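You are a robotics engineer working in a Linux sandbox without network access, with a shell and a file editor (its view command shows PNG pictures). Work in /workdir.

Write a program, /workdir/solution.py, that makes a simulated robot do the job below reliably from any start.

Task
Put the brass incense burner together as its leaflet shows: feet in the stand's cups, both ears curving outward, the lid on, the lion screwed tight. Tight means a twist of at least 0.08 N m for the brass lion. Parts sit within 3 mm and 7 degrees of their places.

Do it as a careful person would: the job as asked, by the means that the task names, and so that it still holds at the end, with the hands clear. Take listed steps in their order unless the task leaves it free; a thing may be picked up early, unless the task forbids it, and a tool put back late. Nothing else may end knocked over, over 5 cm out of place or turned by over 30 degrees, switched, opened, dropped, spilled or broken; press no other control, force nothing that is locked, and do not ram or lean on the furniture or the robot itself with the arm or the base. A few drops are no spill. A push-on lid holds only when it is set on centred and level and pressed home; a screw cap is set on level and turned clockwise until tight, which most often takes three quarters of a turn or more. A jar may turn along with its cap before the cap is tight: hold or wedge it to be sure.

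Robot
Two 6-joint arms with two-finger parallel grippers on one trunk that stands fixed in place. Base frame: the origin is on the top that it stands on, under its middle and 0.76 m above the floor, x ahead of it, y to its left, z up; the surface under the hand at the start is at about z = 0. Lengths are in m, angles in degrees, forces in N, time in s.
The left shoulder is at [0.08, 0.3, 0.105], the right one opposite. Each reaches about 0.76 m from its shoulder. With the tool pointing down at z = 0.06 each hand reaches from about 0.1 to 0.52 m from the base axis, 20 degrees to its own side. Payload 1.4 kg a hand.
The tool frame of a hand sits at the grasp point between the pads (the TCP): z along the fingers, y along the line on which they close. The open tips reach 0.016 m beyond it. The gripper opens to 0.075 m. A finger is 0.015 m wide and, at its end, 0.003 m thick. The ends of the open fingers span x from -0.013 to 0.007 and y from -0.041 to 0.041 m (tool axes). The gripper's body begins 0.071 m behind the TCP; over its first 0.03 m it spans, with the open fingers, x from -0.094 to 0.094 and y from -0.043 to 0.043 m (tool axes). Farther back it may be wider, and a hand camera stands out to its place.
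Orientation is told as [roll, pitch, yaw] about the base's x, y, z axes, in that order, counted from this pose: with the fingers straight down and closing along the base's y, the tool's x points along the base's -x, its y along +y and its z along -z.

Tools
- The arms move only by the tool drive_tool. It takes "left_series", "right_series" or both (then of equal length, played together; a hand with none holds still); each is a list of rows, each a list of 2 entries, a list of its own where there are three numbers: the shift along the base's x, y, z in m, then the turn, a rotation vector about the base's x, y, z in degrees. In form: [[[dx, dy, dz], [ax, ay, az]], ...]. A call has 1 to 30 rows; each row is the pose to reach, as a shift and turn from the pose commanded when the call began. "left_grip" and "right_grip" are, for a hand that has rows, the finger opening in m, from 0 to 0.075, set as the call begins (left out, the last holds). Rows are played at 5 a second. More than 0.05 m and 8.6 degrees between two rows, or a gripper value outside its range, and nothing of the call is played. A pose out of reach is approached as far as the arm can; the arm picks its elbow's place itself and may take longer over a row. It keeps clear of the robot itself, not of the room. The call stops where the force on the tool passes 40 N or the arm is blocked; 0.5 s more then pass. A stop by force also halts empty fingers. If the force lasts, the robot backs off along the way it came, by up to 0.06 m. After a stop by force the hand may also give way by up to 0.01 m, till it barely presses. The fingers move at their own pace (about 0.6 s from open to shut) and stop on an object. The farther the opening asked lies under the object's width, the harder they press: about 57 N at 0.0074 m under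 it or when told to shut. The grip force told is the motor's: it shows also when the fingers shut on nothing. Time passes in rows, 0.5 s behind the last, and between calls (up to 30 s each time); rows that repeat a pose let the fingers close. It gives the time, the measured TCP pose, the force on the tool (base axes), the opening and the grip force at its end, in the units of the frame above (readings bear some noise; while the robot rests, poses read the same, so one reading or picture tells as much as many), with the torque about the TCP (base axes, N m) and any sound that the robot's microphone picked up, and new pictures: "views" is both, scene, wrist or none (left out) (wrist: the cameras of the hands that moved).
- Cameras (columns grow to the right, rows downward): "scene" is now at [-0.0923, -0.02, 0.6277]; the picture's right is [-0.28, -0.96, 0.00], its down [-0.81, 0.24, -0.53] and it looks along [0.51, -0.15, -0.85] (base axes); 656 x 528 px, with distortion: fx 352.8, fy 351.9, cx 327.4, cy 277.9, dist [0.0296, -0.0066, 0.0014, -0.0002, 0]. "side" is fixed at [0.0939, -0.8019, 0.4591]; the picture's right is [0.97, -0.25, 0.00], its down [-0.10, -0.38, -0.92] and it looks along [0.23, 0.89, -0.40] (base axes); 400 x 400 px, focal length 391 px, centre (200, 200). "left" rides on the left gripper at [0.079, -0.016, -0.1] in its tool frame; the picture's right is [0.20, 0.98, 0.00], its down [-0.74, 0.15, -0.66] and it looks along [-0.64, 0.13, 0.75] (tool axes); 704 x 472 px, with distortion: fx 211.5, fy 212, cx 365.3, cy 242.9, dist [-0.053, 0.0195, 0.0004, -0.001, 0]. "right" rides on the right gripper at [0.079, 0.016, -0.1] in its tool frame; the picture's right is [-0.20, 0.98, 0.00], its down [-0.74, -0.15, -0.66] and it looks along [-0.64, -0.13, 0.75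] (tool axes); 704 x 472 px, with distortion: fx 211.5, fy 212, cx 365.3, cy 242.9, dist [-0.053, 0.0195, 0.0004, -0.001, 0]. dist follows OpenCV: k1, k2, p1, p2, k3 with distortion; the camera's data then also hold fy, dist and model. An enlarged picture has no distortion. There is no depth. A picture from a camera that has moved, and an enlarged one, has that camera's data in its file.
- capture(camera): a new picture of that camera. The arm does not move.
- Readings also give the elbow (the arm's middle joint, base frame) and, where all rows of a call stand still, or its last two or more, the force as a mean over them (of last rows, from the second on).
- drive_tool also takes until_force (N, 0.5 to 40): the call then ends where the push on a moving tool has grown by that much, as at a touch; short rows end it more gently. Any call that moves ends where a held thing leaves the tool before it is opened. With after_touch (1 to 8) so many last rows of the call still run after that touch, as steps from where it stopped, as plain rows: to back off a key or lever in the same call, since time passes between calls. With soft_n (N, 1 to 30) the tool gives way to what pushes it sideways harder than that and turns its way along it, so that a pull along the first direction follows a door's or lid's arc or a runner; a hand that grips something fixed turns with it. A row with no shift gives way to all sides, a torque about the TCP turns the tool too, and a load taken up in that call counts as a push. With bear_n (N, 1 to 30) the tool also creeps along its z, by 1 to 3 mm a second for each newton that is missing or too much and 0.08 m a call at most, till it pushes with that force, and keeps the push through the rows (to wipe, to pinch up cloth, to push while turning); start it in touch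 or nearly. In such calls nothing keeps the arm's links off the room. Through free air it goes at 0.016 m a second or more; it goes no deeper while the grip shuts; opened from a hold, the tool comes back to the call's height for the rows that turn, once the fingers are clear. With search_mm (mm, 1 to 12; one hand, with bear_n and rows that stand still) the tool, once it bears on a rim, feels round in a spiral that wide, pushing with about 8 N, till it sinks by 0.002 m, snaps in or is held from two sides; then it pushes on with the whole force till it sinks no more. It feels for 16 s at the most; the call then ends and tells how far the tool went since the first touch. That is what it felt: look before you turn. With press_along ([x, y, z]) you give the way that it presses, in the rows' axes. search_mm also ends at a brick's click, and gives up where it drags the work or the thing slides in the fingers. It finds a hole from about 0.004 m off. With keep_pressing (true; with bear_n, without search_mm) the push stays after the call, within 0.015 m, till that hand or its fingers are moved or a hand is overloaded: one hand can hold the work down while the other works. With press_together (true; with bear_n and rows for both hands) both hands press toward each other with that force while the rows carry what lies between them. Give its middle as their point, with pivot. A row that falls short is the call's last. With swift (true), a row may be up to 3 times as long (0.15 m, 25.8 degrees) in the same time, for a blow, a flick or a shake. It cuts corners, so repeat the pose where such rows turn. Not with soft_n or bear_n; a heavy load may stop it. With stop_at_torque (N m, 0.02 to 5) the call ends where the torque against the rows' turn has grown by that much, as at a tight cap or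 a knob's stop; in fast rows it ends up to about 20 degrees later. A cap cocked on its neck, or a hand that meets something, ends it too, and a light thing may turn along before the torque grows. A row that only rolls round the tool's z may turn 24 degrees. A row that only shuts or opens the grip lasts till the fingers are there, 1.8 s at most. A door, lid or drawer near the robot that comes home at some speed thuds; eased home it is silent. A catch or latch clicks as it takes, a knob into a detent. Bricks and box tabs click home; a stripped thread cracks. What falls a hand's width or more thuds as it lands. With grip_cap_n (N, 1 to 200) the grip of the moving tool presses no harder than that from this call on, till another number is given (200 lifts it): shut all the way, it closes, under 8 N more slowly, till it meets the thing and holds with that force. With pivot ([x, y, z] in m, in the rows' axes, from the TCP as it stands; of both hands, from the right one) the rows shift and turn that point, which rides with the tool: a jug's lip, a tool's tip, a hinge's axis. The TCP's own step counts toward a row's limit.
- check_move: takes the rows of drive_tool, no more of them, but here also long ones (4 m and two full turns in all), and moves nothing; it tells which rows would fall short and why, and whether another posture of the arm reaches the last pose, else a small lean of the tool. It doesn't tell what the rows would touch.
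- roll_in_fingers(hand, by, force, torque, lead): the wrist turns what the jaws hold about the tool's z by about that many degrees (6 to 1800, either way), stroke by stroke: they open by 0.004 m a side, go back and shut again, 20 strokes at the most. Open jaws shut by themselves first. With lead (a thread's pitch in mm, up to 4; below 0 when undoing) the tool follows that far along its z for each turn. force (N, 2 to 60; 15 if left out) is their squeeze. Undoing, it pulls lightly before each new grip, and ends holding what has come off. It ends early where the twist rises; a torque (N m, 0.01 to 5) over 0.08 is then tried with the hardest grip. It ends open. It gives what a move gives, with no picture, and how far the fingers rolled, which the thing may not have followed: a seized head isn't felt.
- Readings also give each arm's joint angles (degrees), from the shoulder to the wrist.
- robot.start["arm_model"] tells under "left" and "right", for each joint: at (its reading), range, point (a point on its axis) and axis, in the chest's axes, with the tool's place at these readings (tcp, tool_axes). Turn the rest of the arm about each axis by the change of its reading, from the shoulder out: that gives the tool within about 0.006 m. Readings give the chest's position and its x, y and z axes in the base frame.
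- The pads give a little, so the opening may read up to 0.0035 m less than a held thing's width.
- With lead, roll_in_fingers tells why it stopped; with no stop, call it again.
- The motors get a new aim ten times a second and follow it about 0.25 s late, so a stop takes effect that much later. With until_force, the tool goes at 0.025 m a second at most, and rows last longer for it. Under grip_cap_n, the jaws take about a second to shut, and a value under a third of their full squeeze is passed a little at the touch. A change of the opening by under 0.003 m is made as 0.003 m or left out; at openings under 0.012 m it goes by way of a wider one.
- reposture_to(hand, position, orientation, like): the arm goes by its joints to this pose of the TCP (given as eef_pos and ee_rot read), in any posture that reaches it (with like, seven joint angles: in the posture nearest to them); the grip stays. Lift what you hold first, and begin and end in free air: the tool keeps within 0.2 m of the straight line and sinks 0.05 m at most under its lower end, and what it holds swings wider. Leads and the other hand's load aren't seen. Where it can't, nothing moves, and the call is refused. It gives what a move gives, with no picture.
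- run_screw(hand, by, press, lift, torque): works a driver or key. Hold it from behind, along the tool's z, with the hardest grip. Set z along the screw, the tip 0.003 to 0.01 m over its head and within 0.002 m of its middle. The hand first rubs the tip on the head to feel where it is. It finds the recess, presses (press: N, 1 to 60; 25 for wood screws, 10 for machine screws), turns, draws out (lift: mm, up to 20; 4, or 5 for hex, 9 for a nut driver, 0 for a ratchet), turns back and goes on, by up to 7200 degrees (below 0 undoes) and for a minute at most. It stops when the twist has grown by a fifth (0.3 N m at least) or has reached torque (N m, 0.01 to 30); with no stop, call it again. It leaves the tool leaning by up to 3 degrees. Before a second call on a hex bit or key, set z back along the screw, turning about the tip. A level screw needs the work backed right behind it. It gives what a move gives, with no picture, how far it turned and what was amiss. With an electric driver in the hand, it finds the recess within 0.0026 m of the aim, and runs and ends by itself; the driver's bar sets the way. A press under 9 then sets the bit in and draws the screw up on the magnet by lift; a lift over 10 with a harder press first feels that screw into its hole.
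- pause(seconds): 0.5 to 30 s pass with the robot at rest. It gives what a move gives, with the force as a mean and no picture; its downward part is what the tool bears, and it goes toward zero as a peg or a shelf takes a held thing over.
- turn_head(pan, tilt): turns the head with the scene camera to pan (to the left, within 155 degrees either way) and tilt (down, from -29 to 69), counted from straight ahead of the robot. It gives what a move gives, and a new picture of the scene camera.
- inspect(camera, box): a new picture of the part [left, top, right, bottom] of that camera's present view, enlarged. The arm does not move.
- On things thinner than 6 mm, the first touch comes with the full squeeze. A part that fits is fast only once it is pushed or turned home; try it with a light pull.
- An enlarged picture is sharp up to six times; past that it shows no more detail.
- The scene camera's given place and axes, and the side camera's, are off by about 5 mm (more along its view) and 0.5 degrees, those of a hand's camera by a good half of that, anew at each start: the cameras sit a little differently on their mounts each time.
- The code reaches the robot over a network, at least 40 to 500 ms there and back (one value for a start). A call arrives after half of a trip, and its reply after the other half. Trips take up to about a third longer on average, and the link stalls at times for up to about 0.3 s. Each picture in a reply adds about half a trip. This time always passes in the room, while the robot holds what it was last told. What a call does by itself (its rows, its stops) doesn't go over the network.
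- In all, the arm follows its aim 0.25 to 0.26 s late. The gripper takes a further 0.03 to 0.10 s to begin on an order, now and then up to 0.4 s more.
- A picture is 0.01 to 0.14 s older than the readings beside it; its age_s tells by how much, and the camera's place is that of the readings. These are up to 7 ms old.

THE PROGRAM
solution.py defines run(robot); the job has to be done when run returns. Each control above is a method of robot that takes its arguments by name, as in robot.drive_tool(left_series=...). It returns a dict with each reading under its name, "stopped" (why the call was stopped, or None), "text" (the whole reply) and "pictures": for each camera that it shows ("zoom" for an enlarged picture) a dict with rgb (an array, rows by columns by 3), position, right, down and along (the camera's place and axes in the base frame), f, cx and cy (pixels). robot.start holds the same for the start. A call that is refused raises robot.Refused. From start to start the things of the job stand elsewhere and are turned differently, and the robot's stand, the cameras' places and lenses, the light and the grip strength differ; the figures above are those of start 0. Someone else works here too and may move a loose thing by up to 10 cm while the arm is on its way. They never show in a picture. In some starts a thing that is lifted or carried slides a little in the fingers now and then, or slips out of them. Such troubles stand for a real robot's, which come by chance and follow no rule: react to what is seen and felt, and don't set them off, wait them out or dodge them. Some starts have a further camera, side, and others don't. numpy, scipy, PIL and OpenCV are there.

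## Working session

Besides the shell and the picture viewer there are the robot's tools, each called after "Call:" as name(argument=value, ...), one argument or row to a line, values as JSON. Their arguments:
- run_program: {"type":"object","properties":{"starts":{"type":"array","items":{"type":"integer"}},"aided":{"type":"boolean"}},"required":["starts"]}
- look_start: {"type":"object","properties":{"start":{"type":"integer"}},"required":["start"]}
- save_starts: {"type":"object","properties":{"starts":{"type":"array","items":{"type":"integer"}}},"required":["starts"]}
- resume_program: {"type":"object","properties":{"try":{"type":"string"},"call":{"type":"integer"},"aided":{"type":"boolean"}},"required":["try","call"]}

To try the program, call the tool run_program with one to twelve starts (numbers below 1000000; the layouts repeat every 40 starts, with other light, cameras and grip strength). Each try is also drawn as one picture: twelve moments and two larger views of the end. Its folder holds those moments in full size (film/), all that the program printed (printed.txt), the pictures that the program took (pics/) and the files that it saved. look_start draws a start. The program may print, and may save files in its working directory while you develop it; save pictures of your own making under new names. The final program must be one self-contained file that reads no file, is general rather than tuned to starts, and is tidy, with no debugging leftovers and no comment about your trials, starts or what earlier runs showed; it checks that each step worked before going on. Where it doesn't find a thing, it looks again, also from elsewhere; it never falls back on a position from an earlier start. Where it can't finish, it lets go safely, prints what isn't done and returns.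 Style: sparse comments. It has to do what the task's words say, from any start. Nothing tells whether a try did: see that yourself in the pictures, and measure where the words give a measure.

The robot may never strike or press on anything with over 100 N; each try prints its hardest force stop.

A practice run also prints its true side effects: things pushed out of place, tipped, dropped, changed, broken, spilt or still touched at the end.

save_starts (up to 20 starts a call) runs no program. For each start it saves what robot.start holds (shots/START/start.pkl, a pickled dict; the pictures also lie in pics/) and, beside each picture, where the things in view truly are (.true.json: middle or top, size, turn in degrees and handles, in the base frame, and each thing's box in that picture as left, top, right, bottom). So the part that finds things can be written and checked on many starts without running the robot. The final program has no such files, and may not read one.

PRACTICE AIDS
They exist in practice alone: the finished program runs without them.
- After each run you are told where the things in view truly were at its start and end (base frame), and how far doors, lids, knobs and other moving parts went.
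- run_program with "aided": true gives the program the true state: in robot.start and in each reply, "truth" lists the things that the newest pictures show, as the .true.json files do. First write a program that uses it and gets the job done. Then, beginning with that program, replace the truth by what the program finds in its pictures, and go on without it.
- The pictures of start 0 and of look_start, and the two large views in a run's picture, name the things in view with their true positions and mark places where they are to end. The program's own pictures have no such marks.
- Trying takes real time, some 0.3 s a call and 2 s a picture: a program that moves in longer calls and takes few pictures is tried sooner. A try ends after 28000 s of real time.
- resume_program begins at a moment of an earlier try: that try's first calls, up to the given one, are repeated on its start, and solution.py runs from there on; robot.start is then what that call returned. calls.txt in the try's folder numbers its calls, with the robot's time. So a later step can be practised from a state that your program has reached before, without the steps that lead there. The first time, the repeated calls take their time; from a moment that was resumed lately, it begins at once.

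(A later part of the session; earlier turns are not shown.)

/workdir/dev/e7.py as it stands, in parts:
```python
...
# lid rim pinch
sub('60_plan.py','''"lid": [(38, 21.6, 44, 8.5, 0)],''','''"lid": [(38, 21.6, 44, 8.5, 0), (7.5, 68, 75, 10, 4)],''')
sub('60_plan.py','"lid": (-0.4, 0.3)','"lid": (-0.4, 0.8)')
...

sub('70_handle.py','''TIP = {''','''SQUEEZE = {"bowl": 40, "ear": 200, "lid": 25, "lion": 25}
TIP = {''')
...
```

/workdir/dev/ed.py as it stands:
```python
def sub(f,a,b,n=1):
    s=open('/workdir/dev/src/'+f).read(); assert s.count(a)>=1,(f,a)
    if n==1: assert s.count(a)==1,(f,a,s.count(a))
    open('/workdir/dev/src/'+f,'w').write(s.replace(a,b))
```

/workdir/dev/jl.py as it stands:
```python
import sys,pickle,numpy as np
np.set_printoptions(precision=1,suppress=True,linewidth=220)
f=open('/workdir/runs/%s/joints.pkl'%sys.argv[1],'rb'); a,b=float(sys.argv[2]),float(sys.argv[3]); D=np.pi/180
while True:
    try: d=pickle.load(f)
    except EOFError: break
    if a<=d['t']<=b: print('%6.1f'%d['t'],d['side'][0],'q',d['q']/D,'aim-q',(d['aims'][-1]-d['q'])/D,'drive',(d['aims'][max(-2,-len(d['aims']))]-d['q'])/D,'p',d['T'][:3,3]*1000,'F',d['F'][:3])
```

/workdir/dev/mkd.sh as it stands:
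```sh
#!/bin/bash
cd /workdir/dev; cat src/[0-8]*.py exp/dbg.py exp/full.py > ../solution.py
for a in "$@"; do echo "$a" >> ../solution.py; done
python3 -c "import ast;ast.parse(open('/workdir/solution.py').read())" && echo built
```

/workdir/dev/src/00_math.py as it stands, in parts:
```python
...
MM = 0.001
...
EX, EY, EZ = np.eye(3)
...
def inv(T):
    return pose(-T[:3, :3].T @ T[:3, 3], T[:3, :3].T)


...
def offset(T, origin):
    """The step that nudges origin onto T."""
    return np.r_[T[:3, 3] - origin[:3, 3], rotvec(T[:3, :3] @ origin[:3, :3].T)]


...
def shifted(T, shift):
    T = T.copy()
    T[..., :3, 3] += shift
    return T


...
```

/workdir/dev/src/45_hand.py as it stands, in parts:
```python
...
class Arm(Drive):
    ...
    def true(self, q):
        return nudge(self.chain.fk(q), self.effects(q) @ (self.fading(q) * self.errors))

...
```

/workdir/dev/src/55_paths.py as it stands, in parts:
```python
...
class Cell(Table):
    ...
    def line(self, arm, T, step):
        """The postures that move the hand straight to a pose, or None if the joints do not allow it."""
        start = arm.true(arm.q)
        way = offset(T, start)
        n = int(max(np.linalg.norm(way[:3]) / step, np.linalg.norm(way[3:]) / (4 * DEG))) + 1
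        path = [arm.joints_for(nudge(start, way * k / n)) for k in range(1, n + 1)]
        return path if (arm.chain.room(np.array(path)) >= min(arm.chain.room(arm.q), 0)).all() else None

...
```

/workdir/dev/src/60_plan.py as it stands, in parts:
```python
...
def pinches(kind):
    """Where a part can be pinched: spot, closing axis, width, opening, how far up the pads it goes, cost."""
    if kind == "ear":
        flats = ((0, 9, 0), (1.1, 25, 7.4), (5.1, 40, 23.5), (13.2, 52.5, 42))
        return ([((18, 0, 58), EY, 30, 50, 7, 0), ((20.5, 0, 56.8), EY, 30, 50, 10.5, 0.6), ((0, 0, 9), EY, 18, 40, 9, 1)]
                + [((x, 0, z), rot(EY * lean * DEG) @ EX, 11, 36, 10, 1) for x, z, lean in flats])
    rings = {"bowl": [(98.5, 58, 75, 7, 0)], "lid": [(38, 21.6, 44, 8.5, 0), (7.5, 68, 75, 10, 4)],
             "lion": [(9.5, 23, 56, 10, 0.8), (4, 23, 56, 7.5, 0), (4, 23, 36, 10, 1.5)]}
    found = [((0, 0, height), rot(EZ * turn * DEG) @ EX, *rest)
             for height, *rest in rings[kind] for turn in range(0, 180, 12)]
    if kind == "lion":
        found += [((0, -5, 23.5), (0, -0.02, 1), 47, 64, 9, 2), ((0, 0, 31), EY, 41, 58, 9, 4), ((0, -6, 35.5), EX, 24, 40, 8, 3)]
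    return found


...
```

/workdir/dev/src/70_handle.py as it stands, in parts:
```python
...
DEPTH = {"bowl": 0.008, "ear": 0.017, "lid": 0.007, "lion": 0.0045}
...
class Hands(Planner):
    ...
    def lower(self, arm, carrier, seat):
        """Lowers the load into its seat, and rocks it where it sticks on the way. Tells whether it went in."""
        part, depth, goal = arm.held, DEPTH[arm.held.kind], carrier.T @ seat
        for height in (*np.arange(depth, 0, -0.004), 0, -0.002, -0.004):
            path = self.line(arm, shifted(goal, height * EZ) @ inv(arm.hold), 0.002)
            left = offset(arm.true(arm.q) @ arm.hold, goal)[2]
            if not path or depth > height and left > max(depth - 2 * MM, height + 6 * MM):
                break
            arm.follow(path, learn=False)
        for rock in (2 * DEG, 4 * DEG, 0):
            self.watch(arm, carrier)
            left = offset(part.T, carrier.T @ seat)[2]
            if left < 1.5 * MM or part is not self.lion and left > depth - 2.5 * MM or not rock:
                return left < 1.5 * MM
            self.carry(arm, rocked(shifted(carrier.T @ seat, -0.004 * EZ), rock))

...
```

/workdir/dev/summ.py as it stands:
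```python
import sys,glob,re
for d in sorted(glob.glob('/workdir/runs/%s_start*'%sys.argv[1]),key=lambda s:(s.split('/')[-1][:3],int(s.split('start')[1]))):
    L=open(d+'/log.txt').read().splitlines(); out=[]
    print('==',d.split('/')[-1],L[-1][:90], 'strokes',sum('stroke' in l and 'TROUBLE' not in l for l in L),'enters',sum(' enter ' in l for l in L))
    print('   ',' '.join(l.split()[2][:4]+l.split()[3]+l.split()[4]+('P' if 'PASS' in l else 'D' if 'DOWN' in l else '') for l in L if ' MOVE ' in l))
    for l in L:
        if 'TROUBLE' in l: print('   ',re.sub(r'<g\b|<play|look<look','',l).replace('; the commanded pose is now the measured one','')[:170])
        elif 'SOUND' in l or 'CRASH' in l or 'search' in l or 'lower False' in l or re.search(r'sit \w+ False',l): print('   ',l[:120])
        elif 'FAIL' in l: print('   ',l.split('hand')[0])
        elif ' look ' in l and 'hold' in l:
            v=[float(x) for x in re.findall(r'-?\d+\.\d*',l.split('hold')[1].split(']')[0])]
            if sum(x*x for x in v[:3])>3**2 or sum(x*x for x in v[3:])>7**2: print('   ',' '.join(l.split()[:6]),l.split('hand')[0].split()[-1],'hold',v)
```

```bash
cd /workdir/dev && cp -r src src_bak3 && python3 - <<'E'
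from ed import sub
sub('70_handle.py','''        part, depth, goal = arm.held, DEPTH[arm.held.kind], carrier.T @ seat
        for height in (*np.arange(depth, 0, -0.004), 0, -0.002, -0.004):
            path = self.line(arm, shifted(goal, height * EZ) @ inv(arm.hold), 0.002)
            left = offset(arm.true(arm.q) @ arm.hold, goal)[2]
            if not path or depth > height and left > max(depth - 2 * MM, height + 6 * MM):
                break
''','''        part, depth, goal, left = arm.held, DEPTH[arm.held.kind], carrier.T @ seat, np.inf
        for height in (*np.arange(depth, 0, -0.004), 0, -0.002, -0.004):
            path = self.line(arm, shifted(goal, height * EZ) @ inv(arm.hold), 0.002)
            before, left = left, offset(arm.true(arm.q) @ arm.hold, goal)[2]
            lag = 6 * MM if left < depth + 2.5 * MM else 12 * MM
            if not path or left > max(depth - 2 * MM, height + lag, before - 1.5 * MM):
                break
''')
sub('60_plan.py','((0, 0, 31), EY, 41, 58, 9, 4)','((0, 0, 31), EY, 41, 58, 9, 7)')
E
./mkd.sh ATTEMPTS=12; awk 'length>120{print FILENAME": "FNR": "length}' src/*.py
```

```text
built
src/50_table.py: 62: 146
src/50_table.py: 286: 121
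src/60_plan.py: 18: 122
src/60_plan.py: 25: 130
src/70_handle.py: 84: 121
src/80_screw.py: 20: 125
src/80_screw.py: 67: 126
```

Call:
run_program(
  starts=[40,41,42,43,45,46,47,48,49,50,51,52],
  aided=true,
)

```text
start 40: the program ran to its end; ended at 1023 s after 539 calls; force stops 0; side effects: none; picture: runs/039_start40/film.png
truly, at the start (base frame, m): burner stand middle [0.237, -0.033, 0.017], turned -98.0 degrees; burner bowl middle [0.298, -0.244, 0.052], turned -94.0 degrees; burner lid middle [0.405, 0.001, 0.025], turned -173.0 degrees; burner ear middle [0.428, -0.234, 0.053], turned 8.0 degrees; burner ear middle [0.337, -0.095, 0.012], turned 66.0 degrees; brass lion middle [0.462, -0.104, 0.01], turned 56.0 degrees; wooden ear block middle [0.418, -0.27, 0.014], turned -82.0 degrees; burner leaflet middle [0.599, -0.14, 0.133], turned -90.0 degrees; dining chair middle [0.301, -0.443, -0.342], turned -177.0 degrees
truly, at the end (base frame, m): burner stand middle [0.237, -0.033, 0.017], turned -98.0 degrees; burner bowl middle [0.237, -0.033, 0.078], turned -99.0 degrees; burner lid middle [0.238, -0.034, 0.148], turned 27.0 degrees; burner ear middle [0.249, 0.039, 0.128], turned 81.0 degrees; burner ear middle [0.227, -0.104, 0.128], turned -99.0 degrees; brass lion middle [0.237, -0.035, 0.189], turned 150.0 degrees; wooden ear block middle [0.418, -0.269, 0.014], turned -82.0 degrees; fish sauce bottle cap middle [-0.05, 0.12, 0.264], turned 110.0 degrees; fish sauce bottle middle [-0.05, 0.12, 0.134], turned 110.0 degrees
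Trying again: stopped in row 5 (right hand): the held thing left the tool; the commanded pose is now the measured one
The burner is assembled.

start 41: the program ran to its end; ended at 1033 s after 512 calls; force stops 0; side effects: none; picture: runs/039_start41/film.png
truly, at the start (base frame, m): burner stand middle [0.336, 0.043, 0.017], turned -47.0 degrees; burner bowl middle [0.44, -0.146, 0.052], turned -68.0 degrees; burner lid middle [0.218, 0.097, 0.025], turned -53.0 degrees; burner ear middle [0.159, -0.017, 0.012], turned -179.0 degrees; burner ear middle [0.54, -0.027, 0.053], turned 51.0 degrees; brass lion middle [0.217, -0.025, 0.01], turned 12.0 degrees; burner leaflet middle [0.526, 0.186, 0.133], turned -46.0 degrees; wooden ear block middle [0.504, -0.016, 0.014], turned -39.0 degrees; sweets box leaflet middle [0.637, 0.397, 0.133], turned 135.0 degrees; dining chair middle [0.526, -0.242, -0.342], turned -132.0 degrees
truly, at the end (base frame, m): burner stand middle [0.336, 0.043, 0.017], turned -47.0 degrees; burner bowl middle [0.336, 0.043, 0.078], turned 72.0 degrees; burner lid middle [0.336, 0.044, 0.148], turned 172.0 degrees; burner ear middle [0.314, -0.026, 0.128], turned -108.0 degrees; burner ear middle [0.358, 0.112, 0.128], turned 72.0 degrees; brass lion middle [0.335, 0.044, 0.189], turned 94.0 degrees
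The burner is assembled.

start 42: the program ran to its end; ended at 1056 s after 510 calls; force stops 0; side effects: none; picture: runs/039_start42/film.png
truly, at the start (base frame, m): burner stand middle [0.31, -0.11, 0.017], turned -90.0 degrees; burner bowl middle [0.147, -0.183, 0.052], turned -92.0 degrees; burner lid middle [0.39, 0.0, 0.025], turned -90.0 degrees; burner ear middle [0.326, 0.076, 0.012], turned 11.0 degrees; burner ear middle [0.293, -0.335, 0.053], turned -9.0 degrees; brass lion middle [0.217, 0.018, 0.01], turned -130.0 degrees; wooden ear block middle [0.284, -0.298, 0.014], turned -99.0 degrees; burner leaflet middle [0.549, -0.14, 0.133], turned -90.0 degrees
truly, at the end (base frame, m): burner stand middle [0.31, -0.11, 0.017], turned -90.0 degrees; burner bowl middle [0.31, -0.11, 0.078], turned 149.0 degrees; burner lid middle [0.31, -0.111, 0.148], turned 140.0 degrees; burner ear middle [0.248, -0.073, 0.128], turned 149.0 degrees; burner ear middle [0.372, -0.147, 0.128], turned -31.0 degrees; brass lion middle [0.311, -0.109, 0.189], turned -51.0 degrees; wooden ear block middle [0.284, -0.299, 0.014], turned -98.0 degrees; fish sauce bottle cap middle [-0.1, 0.12, 0.264], turned 110.0 degrees
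Trying again: the bowl is not where it was expected
The burner is assembled.

start 43: the program ran to its end; ended at 1152 s after 587 calls; force stops 0; side effects: none; picture: runs/039_start43/film.png
truly, at the start (base frame, m): burner stand middle [0.345, -0.006, 0.017], turned -36.0 degrees; burner bowl middle [0.414, -0.193, 0.052], turned -58.0 degrees; burner lid middle [0.234, 0.071, 0.025], turned 38.0 degrees; burner ear middle [0.487, -0.08, 0.053], turned 52.0 degrees; burner ear middle [0.542, -0.123, 0.053], turned 52.0 degrees; brass lion middle [0.155, -0.051, 0.01], turned 165.0 degrees; wooden ear block middle [0.506, -0.113, 0.014], turned -38.0 degrees; sweets box leaflet middle [0.637, 0.326, 0.133], turned 135.0 degrees; burner leaflet middle [0.531, 0.112, 0.133], turned -47.0 degrees; dining chair middle [0.526, -0.313, -0.342], turned -132.0 degrees
truly, at the end (base frame, m): burner stand middle [0.345, -0.006, 0.017], turned -36.0 degrees; burner bowl middle [0.346, -0.005, 0.078], turned 83.0 degrees; burner lid middle [0.346, -0.005, 0.148], turned 178.0 degrees; burner ear middle [0.337, -0.077, 0.128], turned -97.0 degrees; burner ear middle [0.354, 0.067, 0.128], turned 83.0 degrees; brass lion middle [0.347, -0.003, 0.189], turned -40.0 degrees; fish sauce bottle cap middle [-0.12, -0.163, 0.264], turned 155.0 degrees; fish sauce bottle middle [-0.12, -0.163, 0.134], turned 155.0 degrees
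The burner is assembled.

start 45: the program ran to its end; ended at 1123 s after 536 calls; force stops 0; side effects: none; picture: runs/039_start45/film.png
truly, at the start (base frame, m): burner stand middle [0.318, 0.063, 0.017], turned -39.0 degrees; burner bowl middle [0.389, -0.155, 0.052], turned -40.0 degrees; burner lid middle [0.201, 0.117, 0.025], turned 44.0 degrees; burner ear middle [0.197, -0.071, 0.012], turned -40.0 degrees; burner ear middle [0.501, -0.064, 0.053], turned 56.0 degrees; brass lion middle [0.274, -0.042, 0.01], turned 74.0 degrees; burner leaflet middle [0.529, 0.189, 0.133], turned -46.0 degrees; wooden ear block middle [0.463, -0.057, 0.014], turned -34.0 degrees; sweets box leaflet middle [0.637, 0.397, 0.133], turned 135.0 degrees; dining chair middle [0.526, -0.242, -0.342], turned -132.0 degrees
truly, at the end (base frame, m): burner stand middle [0.318, 0.063, 0.017], turned -39.0 degrees; burner bowl middle [0.318, 0.064, 0.078], turned 80.0 degrees; burner lid middle [0.319, 0.064, 0.148], turned -79.0 degrees; burner ear middle [0.305, -0.008, 0.128], turned -100.0 degrees; burner ear middle [0.33, 0.135, 0.128], turned 80.0 degrees; brass lion middle [0.317, 0.064, 0.189], turned 97.0 degrees; burner leaflet middle [0.529, 0.189, 0.133], turned -46.0 degrees
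The burner is assembled.

start 46: the program ran to its end; ended at 1313 s after 606 calls; force stops 0; side effects: none; picture: runs/039_start46/film.png
truly, at the start (base frame, m): burner stand middle [0.323, 0.04, 0.017], turned -47.0 degrees; burner bowl middle [0.344, -0.179, 0.052], turned -56.0 degrees; burner lid middle [0.288, 0.196, 0.025], turned 55.0 degrees; burner ear middle [0.203, 0.052, 0.012], turned 125.0 degrees; burner ear middle [0.462, -0.107, 0.053], turned 37.0 degrees; brass lion middle [0.232, -0.069, 0.01], turned -27.0 degrees; burner leaflet middle [0.524, 0.185, 0.133], turned -45.0 degrees; wooden ear block middle [0.429, -0.088, 0.014], turned -53.0 degrees; sweets box leaflet middle [0.637, 0.397, 0.133], turned 135.0 degrees; dining chair middle [0.526, -0.242, -0.342], turned -132.0 degrees
truly, at the end (base frame, m): burner stand middle [0.323, 0.04, 0.017], turned -47.0 degrees; burner bowl middle [0.324, 0.041, 0.078], turned -47.0 degrees; burner lid middle [0.323, 0.041, 0.148], turned -3.0 degrees; burner ear middle [0.275, 0.094, 0.128], turned 133.0 degrees; burner ear middle [0.373, -0.013, 0.128], turned -47.0 degrees; brass lion middle [0.322, 0.04, 0.189], turned 133.0 degrees
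Trying again: the bowl is not to be found
The burner is assembled.

start 47: the program ran to its end; ended at 1357 s after 653 calls; force stops 0; side effects: none; picture: runs/039_start47/film.png
truly, at the start (base frame, m): burner stand middle [0.347, -0.005, 0.017], turned -41.0 degrees; burner bowl middle [0.353, -0.262, 0.052], turned -42.0 degrees; burner lid middle [0.257, 0.103, 0.025], turned -105.0 degrees; burner ear middle [0.471, -0.135, 0.053], turned 70.0 degrees; burner ear middle [0.179, -0.004, 0.012], turned -54.0 degrees; brass lion middle [0.219, -0.089, 0.01], turned -31.0 degrees; wooden ear block middle [0.499, -0.161, 0.014], turned -20.0 degrees; burner leaflet middle [0.522, 0.112, 0.133], turned -45.0 degrees; sweets box leaflet middle [0.637, 0.326, 0.133], turned 135.0 degrees; dining chair middle [0.526, -0.313, -0.342], turned -132.0 degrees
truly, at the end (base frame, m): burner stand middle [0.347, -0.006, 0.017], turned -41.0 degrees; burner bowl middle [0.347, -0.006, 0.078], turned 78.0 degrees; burner lid middle [0.346, -0.005, 0.148], turned 95.0 degrees; burner ear middle [0.362, 0.065, 0.128], turned 78.0 degrees; burner ear middle [0.332, -0.076, 0.128], turned -102.0 degrees; brass lion middle [0.346, -0.007, 0.189], turned 180.0 degrees; fish sauce bottle cap middle [-0.12, -0.163, 0.264], turned 155.0 degrees; fish sauce bottle middle [-0.12, -0.163, 0.134], turned 155.0 degrees
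Trying again: stopped in row 11 (right hand): the held thing left the tool; the commanded pose is now the measured one
The burner is assembled.

start 48: the program ran to its end; ended at 926 s after 508 calls; force stops 0; side effects: none; picture: runs/039_start48/film.png
truly, at the start (base frame, m): burner stand middle [0.164, -0.101, 0.017], turned 164.0 degrees; burner bowl middle [0.391, -0.276, 0.052], turned -31.0 degrees; burner lid middle [0.252, 0.028, 0.025], turned -103.0 degrees; burner ear middle [0.463, -0.16, 0.053], turned 43.0 degrees; burner ear middle [0.342, -0.045, 0.012], turned 115.0 degrees; brass lion middle [0.245, -0.188, 0.023], turned -44.0 degrees; wooden ear block middle [0.476, -0.196, 0.014], turned -47.0 degrees; lotus seed dish middle [0.576, 0.527, 0.023], turned 145.0 degrees; burner leaflet middle [0.487, 0.077, 0.133], turned -45.0 degrees; sweets box leaflet middle [0.602, 0.291, 0.133], turned 135.0 degrees; dining chair middle [0.267, 0.568, -0.342], turned 45.0 degrees; dining chair middle [0.491, -0.348, -0.342], turned -132.0 degrees; sweets box lid middle [0.601, 0.707, 0.041], turned 135.0 degrees
truly, at the end (base frame, m): burner stand middle [0.164, -0.101, 0.017], turned 164.0 degrees; burner bowl middle [0.165, -0.101, 0.078], turned 44.0 degrees; burner lid middle [0.164, -0.101, 0.148], turned 141.0 degrees; burner ear middle [0.217, -0.05, 0.128], turned 44.0 degrees; burner ear middle [0.113, -0.151, 0.128], turned -136.0 degrees; brass lion middle [0.166, -0.101, 0.189], turned -114.0 degrees; fish sauce bottle cap middle [-0.156, -0.198, 0.264], turned 155.0 degrees
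The burner is assembled.

start 49: the program ran to its end; ended at 1971 s after 960 calls; force stops 0; side effects: none; picture: runs/039_start49/film.png
truly, at the start (base frame, m): burner stand middle [0.137, -0.039, 0.017], turned 79.0 degrees; burner bowl middle [0.246, -0.286, 0.052], turned -53.0 degrees; burner lid middle [0.393, -0.052, 0.025], turned 71.0 degrees; burner ear middle [0.298, -0.067, 0.012], turned 14.0 degrees; burner ear middle [0.412, -0.277, 0.053], turned 5.0 degrees; brass lion middle [0.39, 0.054, 0.01], turned 35.0 degrees; wooden ear block middle [0.394, -0.243, 0.014], turned -85.0 degrees; burner leaflet middle [0.549, -0.14, 0.133], turned -90.0 degrees
truly, at the end (base frame, m): burner stand middle [0.137, -0.039, 0.017], turned 79.0 degrees; burner bowl middle [0.137, -0.039, 0.078], turned 79.0 degrees; burner lid middle [0.137, -0.04, 0.148], turned 31.0 degrees; burner ear middle [0.123, -0.11, 0.128], turned -101.0 degrees; burner ear middle [0.151, 0.032, 0.128], turned 79.0 degrees; brass lion middle [0.33, 0.153, 0.01], turned 93.0 degrees; wooden ear block middle [0.391, -0.242, 0.014], turned -85.0 degrees; fish sauce bottle cap middle [-0.1, 0.12, 0.264], turned 110.0 degrees
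Not done: the lion is not in its place; the lion is not screwed tight

start 50: the program ran to its end; ended at 1108 s after 548 calls; force stops 0; side effects: none; picture: runs/039_start50/film.png
truly, at the start (base frame, m): burner stand middle [0.332, 0.035, 0.017], turned -45.0 degrees; burner bowl middle [0.262, -0.164, 0.052], turned -41.0 degrees; burner lid middle [0.238, 0.125, 0.025], turned 141.0 degrees; burner ear middle [0.437, -0.037, 0.053], turned 65.0 degrees; burner ear middle [0.501, -0.067, 0.053], turned 65.0 degrees; brass lion middle [0.17, -0.036, 0.01], turned -107.0 degrees; burner leaflet middle [0.522, 0.183, 0.133], turned -45.0 degrees; wooden ear block middle [0.462, -0.066, 0.014], turned -25.0 degrees; sweets box leaflet middle [0.637, 0.397, 0.133], turned 135.0 degrees; dining chair middle [0.526, -0.242, -0.342], turned -132.0 degrees
truly, at the end (base frame, m): burner stand middle [0.332, 0.035, 0.017], turned -45.0 degrees; burner bowl middle [0.333, 0.035, 0.078], turned 74.0 degrees; burner lid middle [0.332, 0.036, 0.148], turned -11.0 degrees; burner ear middle [0.312, -0.034, 0.128], turned -106.0 degrees; burner ear middle [0.352, 0.105, 0.128], turned 74.0 degrees; brass lion middle [0.331, 0.038, 0.189], turned 48.0 degrees
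The burner is assembled.

start 51: the program ran to its end; ended at 1042 s after 520 calls; force stops 0; side effects: none; picture: runs/039_start51/film.png
truly, at the start (base frame, m): burner stand middle [0.36, -0.11, 0.017], turned -90.0 degrees; burner bowl middle [0.181, -0.16, 0.052], turned -61.0 degrees; burner lid middle [0.35, 0.044, 0.025], turned 141.0 degrees; burner ear middle [0.412, -0.288, 0.053], turned -30.0 degrees; burner ear middle [0.443, -0.137, 0.012], turned 100.0 degrees; brass lion middle [0.21, -0.03, 0.01], turned 69.0 degrees; wooden ear block middle [0.381, -0.31, 0.014], turned -120.0 degrees; burner leaflet middle [0.599, -0.14, 0.133], turned -90.0 degrees; dining chair middle [0.301, -0.443, -0.342], turned -177.0 degrees; dining chair middle [0.19, 0.378, -0.342], turned 2.0 degrees
truly, at the end (base frame, m): burner stand middle [0.36, -0.11, 0.017], turned -90.0 degrees; burner bowl middle [0.359, -0.111, 0.078], turned 30.0 degrees; burner lid middle [0.359, -0.111, 0.148], turned 33.0 degrees; burner ear middle [0.422, -0.075, 0.128], turned 30.0 degrees; burner ear middle [0.296, -0.147, 0.128], turned -150.0 degrees; brass lion middle [0.357, -0.111, 0.189], turned 85.0 degrees; wooden ear block middle [0.381, -0.311, 0.014], turned -121.0 degrees; fish sauce bottle cap middle [-0.05, 0.12, 0.264], turned 110.0 degrees; fish sauce bottle middle [-0.05, 0.12, 0.134], turned 110.0 degrees
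The burner is assembled.

start 52: the program ran to its end; ended at 1199 s after 519 calls; force stops 0; side effects: none; picture: runs/039_start52/film.png
truly, at the start (base frame, m): burner stand middle [0.297, 0.071, 0.017], turned -45.0 degrees; burner bowl middle [0.385, -0.076, 0.052], turned -57.0 degrees; burner lid middle [0.226, 0.229, 0.025], turned -53.0 degrees; burner ear middle [0.25, -0.022, 0.012], turned -137.0 degrees; burner ear middle [0.499, -0.007, 0.053], turned 40.0 degrees; brass lion middle [0.149, 0.134, 0.01], turned 165.0 degrees; burner leaflet middle [0.487, 0.218, 0.133], turned -45.0 degrees; wooden ear block middle [0.465, 0.01, 0.014], turned -50.0 degrees; sweets box leaflet middle [0.602, 0.432, 0.133], turned 135.0 degrees; dining chair middle [0.491, -0.207, -0.342], turned -132.0 degrees
truly, at the end (base frame, m): burner stand middle [0.297, 0.071, 0.017], turned -45.0 degrees; burner bowl middle [0.298, 0.071, 0.078], turned 74.0 degrees; burner lid middle [0.297, 0.072, 0.148], turned -131.0 degrees; burner ear middle [0.278, 0.001, 0.128], turned -106.0 degrees; burner ear middle [0.317, 0.141, 0.128], turned 74.0 degrees; brass lion middle [0.296, 0.07, 0.189], turned 136.0 degrees; burner leaflet middle [0.487, 0.218, 0.133], turned -45.0 degrees
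The burner is assembled.
```

```bash
cd /workdir/dev && python3 summ.py 039
```

```text
== 039_start40 1022 END calls 539 cpu 137 [] strokes 15 enters 1
    ear12.5rD bowl0.1l ear4.6rP ear0.7l ear0.0r lid0.0l lion4.4r
    104 look 7 r ok x1 ear:0.82/0.60 hold [-1.6, 3.5, 1.2, -0.1, -0.5, 4.6]
     108 TROUBLE stopped in row 5 (right hand): the held thing left the tool @ play<follow<travel
== 039_start41 1031 END calls 512 cpu 157 [] strokes 16 enters 1
    bowl0.5r ear0.0r ear7.0lP ear0.0r lid0.0r lion1.6l
== 039_start42 1055 END calls 510 cpu 188 [] strokes 15 enters 1
    bowl0.3l lion6.4rD bowl0.6r ear5.4rP ear0.1l ear2.3r lid0.0l lion3.6l
      90 TROUBLE the bowl is not where it was expected @ <approach<pick<advance
      90  look 5 l FAIL x2 bowl:0.04/0.01 
    442 look 31 r ok x1 ear:0.74/0.81 hold [-4.2, -1.0, 7.8, 0.2, -6.3, -0.3]
== 039_start43 1152 END calls 587 cpu 137 [] strokes 19 enters 1
    bowl0.5r ear0.1r ear9.4rP ear4.7lP ear0.2r lid0.0r lion0.5l
    189 look 14 r ok x1 ear:0.77/0.85 hold [-1.9, -1.7, -3.6, 1.5, -0.1, -0.9]
== 039_start45 1122 END calls 536 cpu 197 [] strokes 16 enters 1
    lion5.8lD bowl0.2r ear0.0r ear6.7rP ear0.4l lid0.0r lion1.7l
    283 look 22 r ok x1 ear:0.69/0.74 hold [-1.3, -1.3, 3.0, 0.2, -3.0, -1.3]
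== 039_start46 1311 END calls 606 cpu 194 [] strokes 15 enters 1
    lion6.2rD bowl0.0l ear5.4rD ear0.1l ear5.2rP ear0.1l lid0.2l lion0.3r
     144 search bowl
     209 TROUBLE a pose is out of reach @ travel<search<advance
     253 TROUBLE the bowl is not to be found @ advance<work<run<run
    317 look 12 l ok x2 bowl:0.67/0.67 hold [-11.9, 0.3, 11.2, 1.9, -10.1, 3.2]
     527   lower False [-0.1 -1.9 16.  -0.2 -0.3  0.1]
== 039_start47 1356 END calls 653 cpu 416 [] strokes 16 enters 1
    bowl0.2r ear5.7rP ear0.2l ear0.2r lid0.0r lion3.4r bowl6.8rD bowl0.2l lid14.6r lion4.3r
    240 look 21 l ok x1 ear:0.59/0.65 hold [-1.3, 1.2, 3.1, 0.5, -3.7, 2.3]
    417 look 36 r ok x1 lid:0.48/0.85 hold [4.1, -0.5, 1.6, 0.5, 0.2, -0.7]
     496 TROUBLE stopped in row 11 (right hand): the held thing left the tool @ play<follow<travel
    567 look 45 r ok x29 bowl:0.53/0.50 hold [-45.8, -0.6, 20.5, 4.6, -29.1, 10.6]
== 039_start48  926 END calls 508 cpu 132 [] strokes 15 enters 1
    ear12.0rD bowl0.4r ear5.9rP ear0.4l ear0.1r lid0.0l lion1.5l
    95 look 7 r ok x1 ear:0.75/0.83 hold [-2.1, 2.6, -0.4, -1.2, -1.3, 4.2]
== 039_start49 1971 END calls 960 cpu 609 ['the lion is not in its place', 'the lion is not screwed tight strokes 0 enters 0
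    bowl0.9r ear5.3rP ear0.0l ear0.0r lid0.0l lion2.6lD lion2.5lD lion2.5lD lion2.5lD lion2.5lD lion2.5lD lion2.5lD lion2.5lD lion2.5lD lion2.5lD lion2.5lD lion2.5lD lion2.5lD lion2.5lD lion2.5lD lion2.5lD lion2.5lD lion2.5lD lion2.5lD lion2.5lD lion2.5lD lion2.5lD lion2.5lD lion2.5lD lion2.5lD
== 039_start50 1107 END calls 548 cpu 138 [] strokes 17 enters 1
    bowl0.3l ear0.1r ear9.3rP ear4.8lP ear0.1r lid0.0r lion2.1r
== 039_start51 1040 END calls 520 cpu 143 [] strokes 14 enters 1
    ear12.3rD bowl0.1l ear0.0r ear6.3lP ear0.6r lid0.0l lion3.8r
== 039_start52 1196 END calls 519 cpu 160 [] strokes 15 enters 1
    bowl0.4r ear0.0r ear6.2rP ear1.3l lid0.0r lion4.0l
     241 TROUBLE the block is not where it was expected @ <draw_out<pick
     241  look 16 r FAIL x30 block:0.36/0.38 ear:0.79/0.84 
    530 look 38 r ok x1 lid:0.52/0.74 hold [4.6, 0.4, 1.5, -0.1, -0.2, 0.2]
```

```bash
cd /workdir/runs/039_start47 && awk '$1>=470 && $1<=800' log.txt | cut -c1-330
```

```text
 476    shut right 22.0 20.4
 476   grasp lion gap 22.0 of 23.0
 480  look 42 r ok x1 lion:0.75/0.65 hand [ 0.1  0.1 -0.   0.  -0.   0. ] subj [-0.5 -1.4 38.6 -1.1] hold [-0.1 -0.2  0.8 -2.9 -3.1  1.4] 0.2s
 480 seat right
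 480    STOPPED stopped in row 11 (right hand): the held thing left the tool; the commanded pose is now the measured one
 496 TROUBLE stopped in row 11 (right hand): the held thing left the tool; the commanded pose is now the measured one @ play<play<follow<travel<g
 496 withdraw
 500 lose right
 507 overview 30.5s stand [341.5  -9.8  17.2] d[ -0.  -0. -10.] bowl [ 407.1 -103.3   49.1] d[ -2. -10.   2.] lid [ 453.7 -220.4   15.3] d[8. 0. 6.] block [ 491.6 -165.8   13.9] d[ -0.   0. -10.] ear [ 343.7 -160.7   23.6] d[ 2. 10.  2.] ear [ 489.8 -150.2   43.5] d[-9. -1. -4.] lion [ 109.  -110.8    9.4] d[9. 3. 1.]
 507 checkpoint 07 call 263
 507 stand_up right
 547  look 43 r ok x1 bowl:0.58/0.55 hand [-0.3  0.   0.5  0.1  0.1 -0.2] subj [ 0.1  0.5 -0.3 -0.6] 0.2s
 550  look 44 r ok x1 bowl:0.60/0.50 hand [-0.6  0.  -0.   0.   0.  -0. ] subj [ 0.1  0.  -0.2 -0.1] 0.2s
 558    shut right 57.8 15.9
 558   grasp bowl gap 57.8 of 58.0
 567    shut right 56.8 31.9
 567 find_load right
 567  look 45 r ok x29 bowl:0.53/0.50 hand [-0.1 -0.2  0.1 -0.   0.1 -0. ] subj [  8.6  12.7 -32.5 -17.6] hold [-45.8  -0.6  20.5   4.6 -29.1  10.6] 1.8s
 567 checkpoint 08 call 281
 567 MOVE bowl 6.8 r w58 z98 t33>4 DOWN [ 23. -14.] 1s
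 567 put_down right
 607    carried gap 56.8
 607  look 46 r ok x1 bowl:0.48/0.49 hand [-0.7  0.9  0.1  0.4  0.2  0. ] subj [-185.  -100.2    6.9  -17.4] hold [-0.1 -0.   0.  -0.  -0.1  0. ] 0.2s
 610  look 47 r ok x1 bowl:0.46/0.45 hand [ 0.4 -0.2  0.2 -0.  -0.1 -0.1] subj [  2.9  -1.8 -29.    0. ] hold [-0.  -0.1 -0.   0.1 -0.   0. ] 0.2s
 627 overview 5.5s stand [341.5  -9.9  17.1] d[  0.  -0. -10.] bowl [ 227.9 -141.9   52.1] d[ -0.  -0. -10.] lid [ 454.9 -220.9   13.9] d[ 8. -1.  6.] block [ 493.4 -168.1   13.9] d[ -0.   0. -10.] ear? [ 343.7 -160.7   23.6] d[ 2. 10.  2.] ear? [ 489.8 -150.2   43.5] d[-9. -1. -4.] lion [ 109.4 -111.     7.9] d[9. 3. 1.]
 627 checkpoint 09 call 298
 627 MOVE bowl 0.2 l w58 z98 t36>36 1s
 656  look 48 l ok x1 bowl:0.58/0.50 hand [ 1.4  0.  -0.6  0.  -0.2  0.3] subj [-0.3  0.   0.   0.1] 0.2s
 659  look 49 l ok x1 bowl:0.55/0.49 hand [-1.  -0.8 -0.  -0.2 -0.  -0. ] subj [ 0.  0. -0.  0.] 0.2s
 664    shut left 57.8 32.6
 664   grasp bowl gap 57.8 of 58.0
 668  look 50 l ok x1 bowl:0.50/0.49 hand [-0.2  0.7 -0.1  0.1  0.   0. ] subj [-3.9  6.9 32.5 -0.1] hold [-0.3  0.1  0.3  0.1  0.  -0. ] 0.2s
 668 seat left
 678    carried gap 57.8
 678  look 51 l ok x1 stand:0.67/0.69 bowl:0.52/0.49 hand [-0.7 -1.6 -0.4 -0.2  0.6 -0.5] subj [-0.4 -0.   0.1  0.1] hold [ 0.1 -0.1 -0.1  0.   0.1 -0. ] 0.3s
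 688  look 52 l ok x1 stand:0.65/0.69 bowl:0.51/0.49 hand [-0.1 -0.3 -0.2 -0.   0.1 -0.1] subj [ 0.   0.1 -0.  -0. ] hold [-0.5 -0.2  0.1 -0.  -0.4 -0.2] 0.3s
 697  look 53 l ok x1 stand:0.67/0.71 bowl:0.53/0.50 hand [ 0.5  0.2  0.2 -0.1 -0.   0. ] subj [ 0.2 -0.2  0.  -0. ] hold [-0.1  0.  -0.   0.1 -0.   0.1] 0.3s
 697   align [-0.1  0.2 -0.1  0.  -0.2  0.4]
 707  look 54 l ok x1 stand:0.66/0.65 bowl:0.52/0.48 hand [-0.3 -0.1  0.1 -0.   0.  -0. ] subj [-0.1  0.  -0.1  0.1] hold [-0.1  0.  -0.  -0.1 -0.1 -0.1] 0.3s
 707   lower True [-0.1 -0.7  0.1 -0.1 -0.1  0. ]
 714  look 55 l ok x1 bowl:0.56/0.48 stand:0.62/0.70 hand [ 0.1  0.3  0.2 -0.1  0.   0.2] subj [ 0.2  0.  -0.3 -0.1] 0.3s
 714   sit bowl True [-0.6 -0.3 -0.2 -0.2  0.1  0. ]
 722   sit ear True [ 0.3 -0.5  0.6 -0.4  2.3 -0.5]
 722   sit ear True [-0.1  0.4 -0.2  0.8 -2.7 -0.2]
 722 overview 0.6s stand [341.5 -10.   17.2] d[ -0.  -0. -10.] bowl [341.5 -10.4  78.5] d[  0.   0. -10.] lid [ 455.6 -221.2   13. ] d[ 8. -1.  6.] block [ 493.3 -168.    13.9] d[  0.   0. -10.] ear [355.3  60.6 129.2] d[  0.   0. -10.] ear [327.1 -81.3 128.3] d[  0.   0. -10.] lion [ 109.6 -111.1    7.4] d[10.  3.  1.]
 722 checkpoint 10 call 347
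 722 MOVE lid 14.6 r w68 z8 t50>-76 80s
 758  look 56 r ok x1 lid:0.63/0.66 block:0.49/0.42 hand [-0.5 -0.1 -1.7  0.1 -0.1  0.1] subj [-5.   1.8  5.6 -0.1] 0.2s
 761  look 57 r ok x1 lid:0.68/0.67 block:0.49/0.56 hand [ 0.1 -0.5 -0.6 -0.2  0.2 -0. ] subj [-0.2 -0.   0.1  0.1] 0.2s
 767    shut right 66.3 26.0
 767   grasp lid gap 66.3 of 68.0
 771  look 58 r ok x1 lid:0.73/0.65 hand [-0.1 -0.8  0.  -0.2  0.1 -0.1] subj [-2.4 -0.9 33.7 -1.6] hold [-0.4 -0.4 -0.5  1.  -1.1  1.4] 0.1s
 771 seat right
 789    carried gap 66.3
 789  look 59 r ok x1 bowl:0.59/0.07 stand:0.53/-1.00 ear:0.74/0.90 ear:0.87/0.51 lid:0.70/0.56 hand [ 1.6 -1.4  0.5 -0.1  0.3 -0.3] subj [-0.   0.5  0.3 -0.3] hold [-0.1 -0.  -0.2  0.1 -0.7  0.1] 0.6s
 799  look 60 r ok x1 bowl:0.52/0.35 stand:0.57/-1.00 ear:0.85/0.90 ear:0.88/0.63 lid:0.68/0.72 hand [ 0.5 -0.1  0.5 -0.1 -0.  -0.1] subj [-0.3 -0.5 -0.  -0.1] hold [ 0. -0.  0.  0.  0.  0.] 0.6s
 799   align [ 0.7 -0.2  0.9  0.3 -0.1  0.2]
```

```bash
cd /workdir/runs/039_start49 && grep -n "checkpoint\|MOVE" log.txt | head -24 | cut -c1-200; grep "overview" log.txt | sed -n 7p | cut -c1-500
```

```text
8:  58 checkpoint 01 call 25
9:  58 MOVE bowl 0.9 r w58 z98 t20>20 0s
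26: 150 checkpoint 02 call 68
27: 150 MOVE ear 5.3 r w11 z9 t2>-67 PASS@[30 12 19] 0s
41: 227 checkpoint 03 call 100
42: 227 MOVE ear 0.0 l w30 z57 t-45>44 0s
54: 290 checkpoint 04 call 137
55: 290 MOVE ear 0.0 r w30 z57 t34>36 0s
74: 388 checkpoint 05 call 196
75: 388 MOVE lid 0.0 l w22 z38 t44>44 1s
91: 462 checkpoint 06 call 236
92: 462 MOVE lion 2.6 l w23 z4 t29>28 DOWN [35. 14.] 75s
103: 549 checkpoint 07 call 267
104: 549 MOVE lion 2.5 l w23 z4 t29>28 DOWN [35. 14.] 69s
115: 628 checkpoint 08 call 296
116: 628 MOVE lion 2.5 l w23 z4 t29>28 DOWN [35. 14.] 66s
127: 705 checkpoint 09 call 324
128: 705 MOVE lion 2.5 l w23 z4 t29>28 DOWN [35. 14.] 69s
139: 784 checkpoint 10 call 353
140: 784 MOVE lion 2.5 l w23 z4 t29>28 DOWN [35. 14.] 61s
151: 861 checkpoint 11 call 381
152: 861 MOVE lion 2.5 l w23 z4 t29>28 DOWN [35. 14.] 64s
163: 940 checkpoint 12 call 410
164: 940 MOVE lion 2.5 l w23 z4 t29>28 DOWN [35. 14.] 5s
 628 overview 0.5s stand [137.2 -40.   17.4] d[  0.   0. -10.] bowl [136.6 -40.9  79.9] d[ -0.   0. -10.] lid [136.1 -41.9 150.6] d[ -0.   0. -10.] block [ 393.6 -243.3   13.8] d[ -0.  -0. -10.] ear [ 122.2 -112.4  129.5] d[  1.   0. -10.] ear [150.   30.4 130.5] d[  0.  -0. -10.] lion [331.3 149.6  11.6] d[-10.   3.   1.]
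```

```bash
cd /workdir/dev && python3 jl.py 039_start47 470 507 | cut -c1-230; grep -n "MOVE lion" ../runs/039_start47/log.txt; grep "overview" ../runs/039_start47/log.txt | awk '$1<480' | tail -1 | cut -c1-500; ls ../runs/039_start47/film ../runs/039_start47/pics | head -30; sed -n 250,262p ../runs/039_start47/calls.txt | cut -c1-400
```

```text
 470.8 r q [ 52.8   6.1 121.2  50.3  92.3  16.8] aim-q [ 0.  -0.2 -0.   0.4  0.1  0. ] drive [-0.4  0.6  0.8 -0.7 -0.6 -0.6] p [204.8 -99.2  24.8] F [-0.1  0.7 -0.3]
 472.4 r q [ 52.9   6.  121.1  51.5  92.4  16.8] aim-q [-0.  -0.1 -0.1 -0.4 -0.  -0. ] drive [-0.  -0.1 -0.1  0.7 -0.  -0. ] p [ 202.1 -102.9   25.8] F [-0.2 -0.4  0.5]
 474.1 r q [ 52.8   6.2 121.2  51.   92.4  16.8] aim-q [ 0.  -0.1 -0.2 -0.   0.1 -0.1] drive [ 0.   0.7 -0.2 -1.   0.1 -0.1] p [ 203.2 -101.6   24.7] F [-0.7 -0.4  0. ]
 476.0 r q [ 52.8   6.1 121.2  51.   92.4  16.7] aim-q [ 0.  -0.  -0.2 -0.   0.1 -0. ] drive [ 0.  -0.  -0.2 -0.   0.1 -0. ] p [ 203.1 -101.7   24.8] F [0.6 0.8 0.4]
 479.5 r q [ 52.7   3.1 115.1  60.2  92.4  16.8] aim-q [ 0.1 -0.3 -0.4 -0.2  0.1  0. ] drive [-0.4 -1.1 -1.3  0.8  0.4  0.7] p [ 202.9 -103.    64.1] F [ 0.5  0.7 -1.4]
 496.5 r q [ 37.9  10.6 123.3  84.4  69.7   3.5] aim-q [  25.1  -18.6   21.8 -141.9   65.1   -8.5] drive [  24.6  -17.8   22.7 -142.9   65.8   -9.2] p [ 110.1 -184.7   85.2] F [ 0.1 -0.2  0.7]
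 498.0 l q [-50.  -30.3 100.6  74.6  89.6  -0.5] aim-q [-0.1  0.  -0.3  0.2  0.  -0.1] drive [-0.1  0.  -0.3  0.2  0.  -0.1] p [188.8 452.  250.1] F [0.3 0.1 0.4]
 499.0 l q [-50.  -30.3 100.6  74.6  89.6  -0.5] aim-q [-0.1  0.  -0.3  0.2  0.  -0.1] drive [-0.1  0.  -0.3  0.2  0.  -0.1] p [188.8 452.  250.1] F [-0.1 -0.2 -0.2]
 500.5 r q [ 38.   10.6 123.3  84.4  69.7   3.5] aim-q [-0.1 -0.1 -0.2  0.6 -0.1 -0. ] drive [-0.1 -0.1 -0.2  0.6 -0.1 -0. ] p [ 109.9 -184.6   85.3] F [0.2 0.3 0.3]
 501.8 r q [ 38.   10.6 123.3  84.4  69.7   3.4] aim-q [-0.1 -0.2 -0.2  0.6 -0.2  0. ] drive [-0.1 -0.2 -0.2  0.6 -0.2  0. ] p [ 109.9 -184.6   85.4] F [-0.6  0.6 -0.7]
91: 453 MOVE lion 3.4 r w23 z4 t6>100 3s
157: 832 MOVE lion 4.3 r w23 z5 t44>-52 1s
 453 overview 0.6s stand [341.2  -9.8  17.2] d[ -0.  -0. -10.] bowl [341.4  -9.5  78.8] d[  0.   0. -10.] lid [341.3  -9.  149.6] d[ -0.  -0. -10.] block [ 491.6 -165.8   13.9] d[ -0.   0. -10.] ear [354.8  61.7 129.2] d[  0.   0. -10.] ear [327.6 -80.4 128.8] d[  0.   0. -10.] lion [212.3 -91.    9.6] d[-10.   2.   1.]
../runs/039_start47/film:
00_0s.png
01_39s.png
02_111s.png
03_140s.png
04_209s.png
05_301s.png
06_423s.png
07_648s.png
08_889s.png
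09_1041s.png
10_1221s.png
11_1357s.png

../runs/039_start47/pics:
000_left.json
000_left.png
000_right.json
000_right.png
000_scene.json
000_scene.png
000_side.json
000_side.png
006_zoom.json
006_zoom.png
007_zoom.json
007_zoom.png
008_zoom.json
008_zoom.png
010_zoom.json
250 479.5 s drive_tool
251 479.7 s inspect
252 479.9 s inspect
253 495.7 s drive_tool
254 496.5 s reposture_to
255 498.0 s drive_tool
256 499.0 s drive_tool
257 500.5 s drive_tool
258 501.8 s drive_tool
259 507.4 s drive_tool
260 507.6 s inspect
261 507.8 s inspect
262 508.0 s inspect
```

View /workdir/runs/039_start47/film.png

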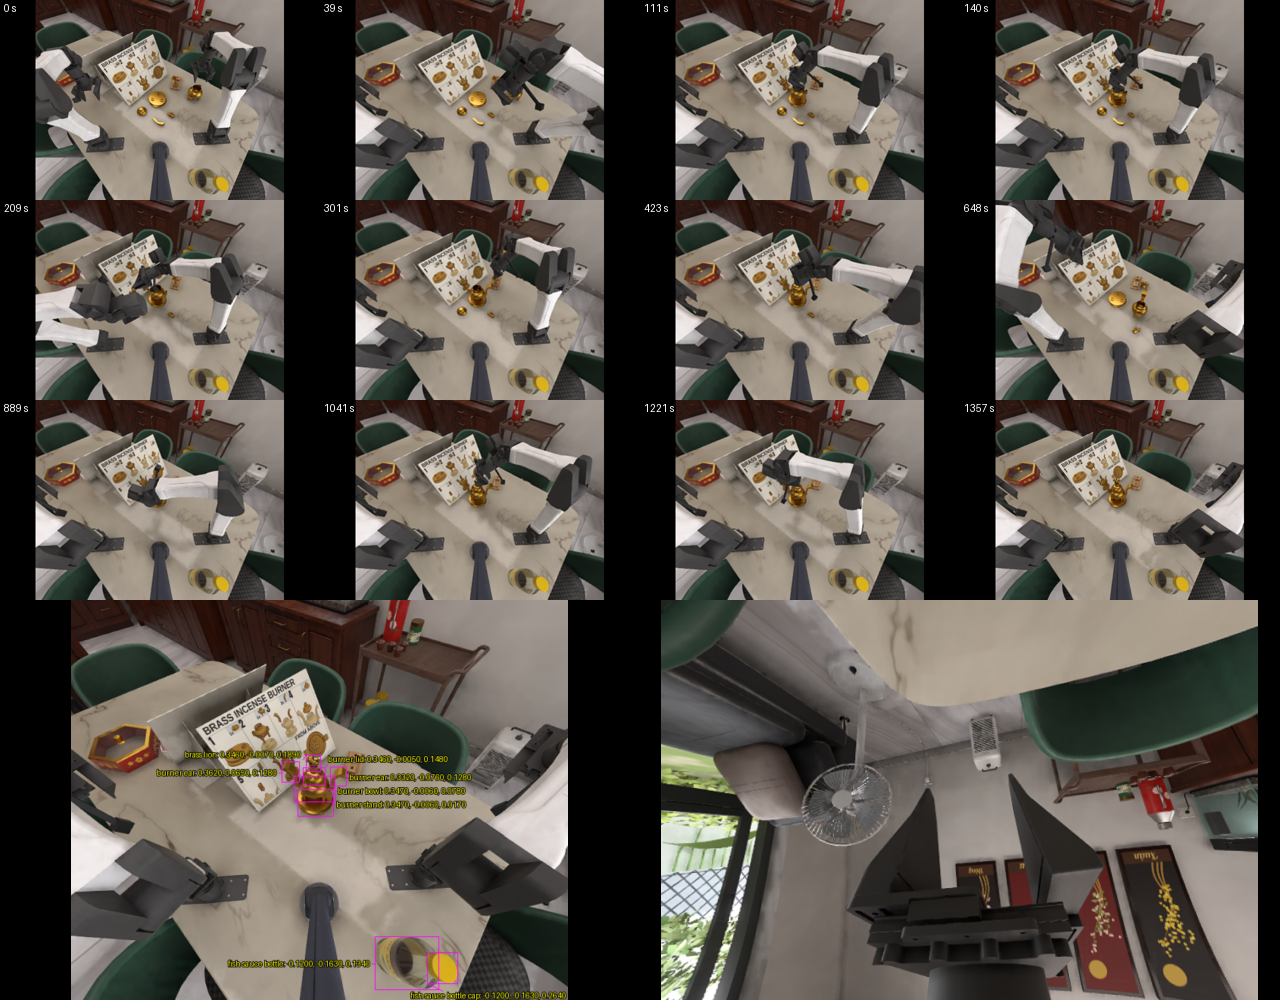

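```bash
cd /workdir/dev && awk '$1>=453 && $1<=480' ../runs/039_start47/log.txt | cut -c1-200 | tail -8; python3 jl.py 039_start47 440 470 | cut -c1-230; cat mont.py; python3 mont.py 039_start47 40 41 42; cat ck.py
```

```text
 453 MOVE lion 3.4 r w23 z4 t6>100 3s
 464  look 40 r ok x1 lion:0.68/0.70 hand [-0.4  0.5 -0.4  0.1  0.1 -0.3] subj [ 0.  -0.   0.3  0.5] 0.2s
 468  look 41 r ok x1 lion:0.67/0.73 hand [-0.2  0.2 -0.2  0.   0.  -0.1] subj [-0.   0.1  0.  -0.1] 0.2s
 476    shut right 22.0 20.4
 476   grasp lion gap 22.0 of 23.0
 480  look 42 r ok x1 lion:0.75/0.65 hand [ 0.1  0.1 -0.   0.  -0.   0. ] subj [-0.5 -1.4 38.6 -1.1] hold [-0.1 -0.2  0.8 -2.9 -3.1  1.4] 0.2s
 480 seat right
 480    STOPPED stopped in row 11 (right hand): the held thing left the tool; the commanded pose is now the measured one
 440.9 r q [ 45.2  -5.2 111.8  22.7  91.5   5. ] aim-q [ 0.1 -0.3 -0.3 -0.8  0.2  0.1] drive [ 0.1 -0.3 -0.3 -0.8  0.2  0.1] p [346.6 -12.1 169.7] F [-0.4  0.5 -0.5]
 442.1 r q [ 45.3  -5.2 111.8  22.7  91.6   5. ] aim-q [-0.  -0.3 -0.3 -0.8  0.1  0.1] drive [-0.  -0.3 -0.3 -0.8  0.1  0.1] p [346.4 -11.9 169.7] F [-0.6  0.1 -0.7]
 446.1 r q [ 45.4 -12.6 106.5  34.3  91.9   4.9] aim-q [ 0.1  0.4 -0.7 -0.   0.   0.2] drive [ 0.5 -0.7 -1.5  1.3  0.7  0.8] p [322.9 -36.  222.8] F [-1.3 -0.6 -1.4]
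 452.9 r q [-49.9 -31.2 100.6  73.9  90.2   0.2] aim-q [-0.1  0.7 -0.4 -0.1 -0.  -0.2] drive [-0.5 -0.4 -1.2  1.2 -0.8 -0.8] p [ 188.4 -453.2  254.4] F [-1.1  0.4 -0.1]
 464.2 r q [ 55.1   3.8 110.   65.   95.4  19.8] aim-q [ 0.1 -0.2 -0.1  0.5 -0.2  0. ] drive [ 0.5  0.7  0.7 -1.   0.5  0.6] p [203.6 -95.8  82.8] F [-0.3 -1.4  0.5]
 467.5 r q [ 53.1   3.9 117.7  55.9  92.6  17.3] aim-q [-0.  -0.1 -0.3  0.5  0.  -0.2] drive [-0.5  0.7  0.6 -0.8 -0.7 -0.9] p [203.5 -99.6  48.5] F [-1.  -0.3  0. ]
import sys
from PIL import Image
d=sys.argv[1]; ns=[int(a) for a in sys.argv[2:]]
ims=[Image.open(f'/workdir/runs/{d}/L{n:03d}.jpg') for n in ns]
W=800; ims=[i.resize((W,int(i.height*W/i.width))) for i in ims]
H=max(i.height for i in ims); M=Image.new('RGB',(2*W,H*((len(ims)+1)//2)))
for k,i in enumerate(ims): M.paste(i,(k%2*W,k//2*H))
M.save('/tmp/m.png')
from lib import *
import os
os.chdir('/tmp')
for f in sorted(glob.glob('/workdir/dev/src/[4-8]*.py'))+['/workdir/dev/exp/dbg.py']: exec(compile(open(f).read(),f,'exec'))
def log(*a): print(*a)
class Dummy: Refused=Exception; start=None
def ck(run,tag,C=None): return restore(C or Hands,Dummy(),glob.glob(f'/workdir/runs/{run}*/ck_{tag}.pkl')[0])
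```

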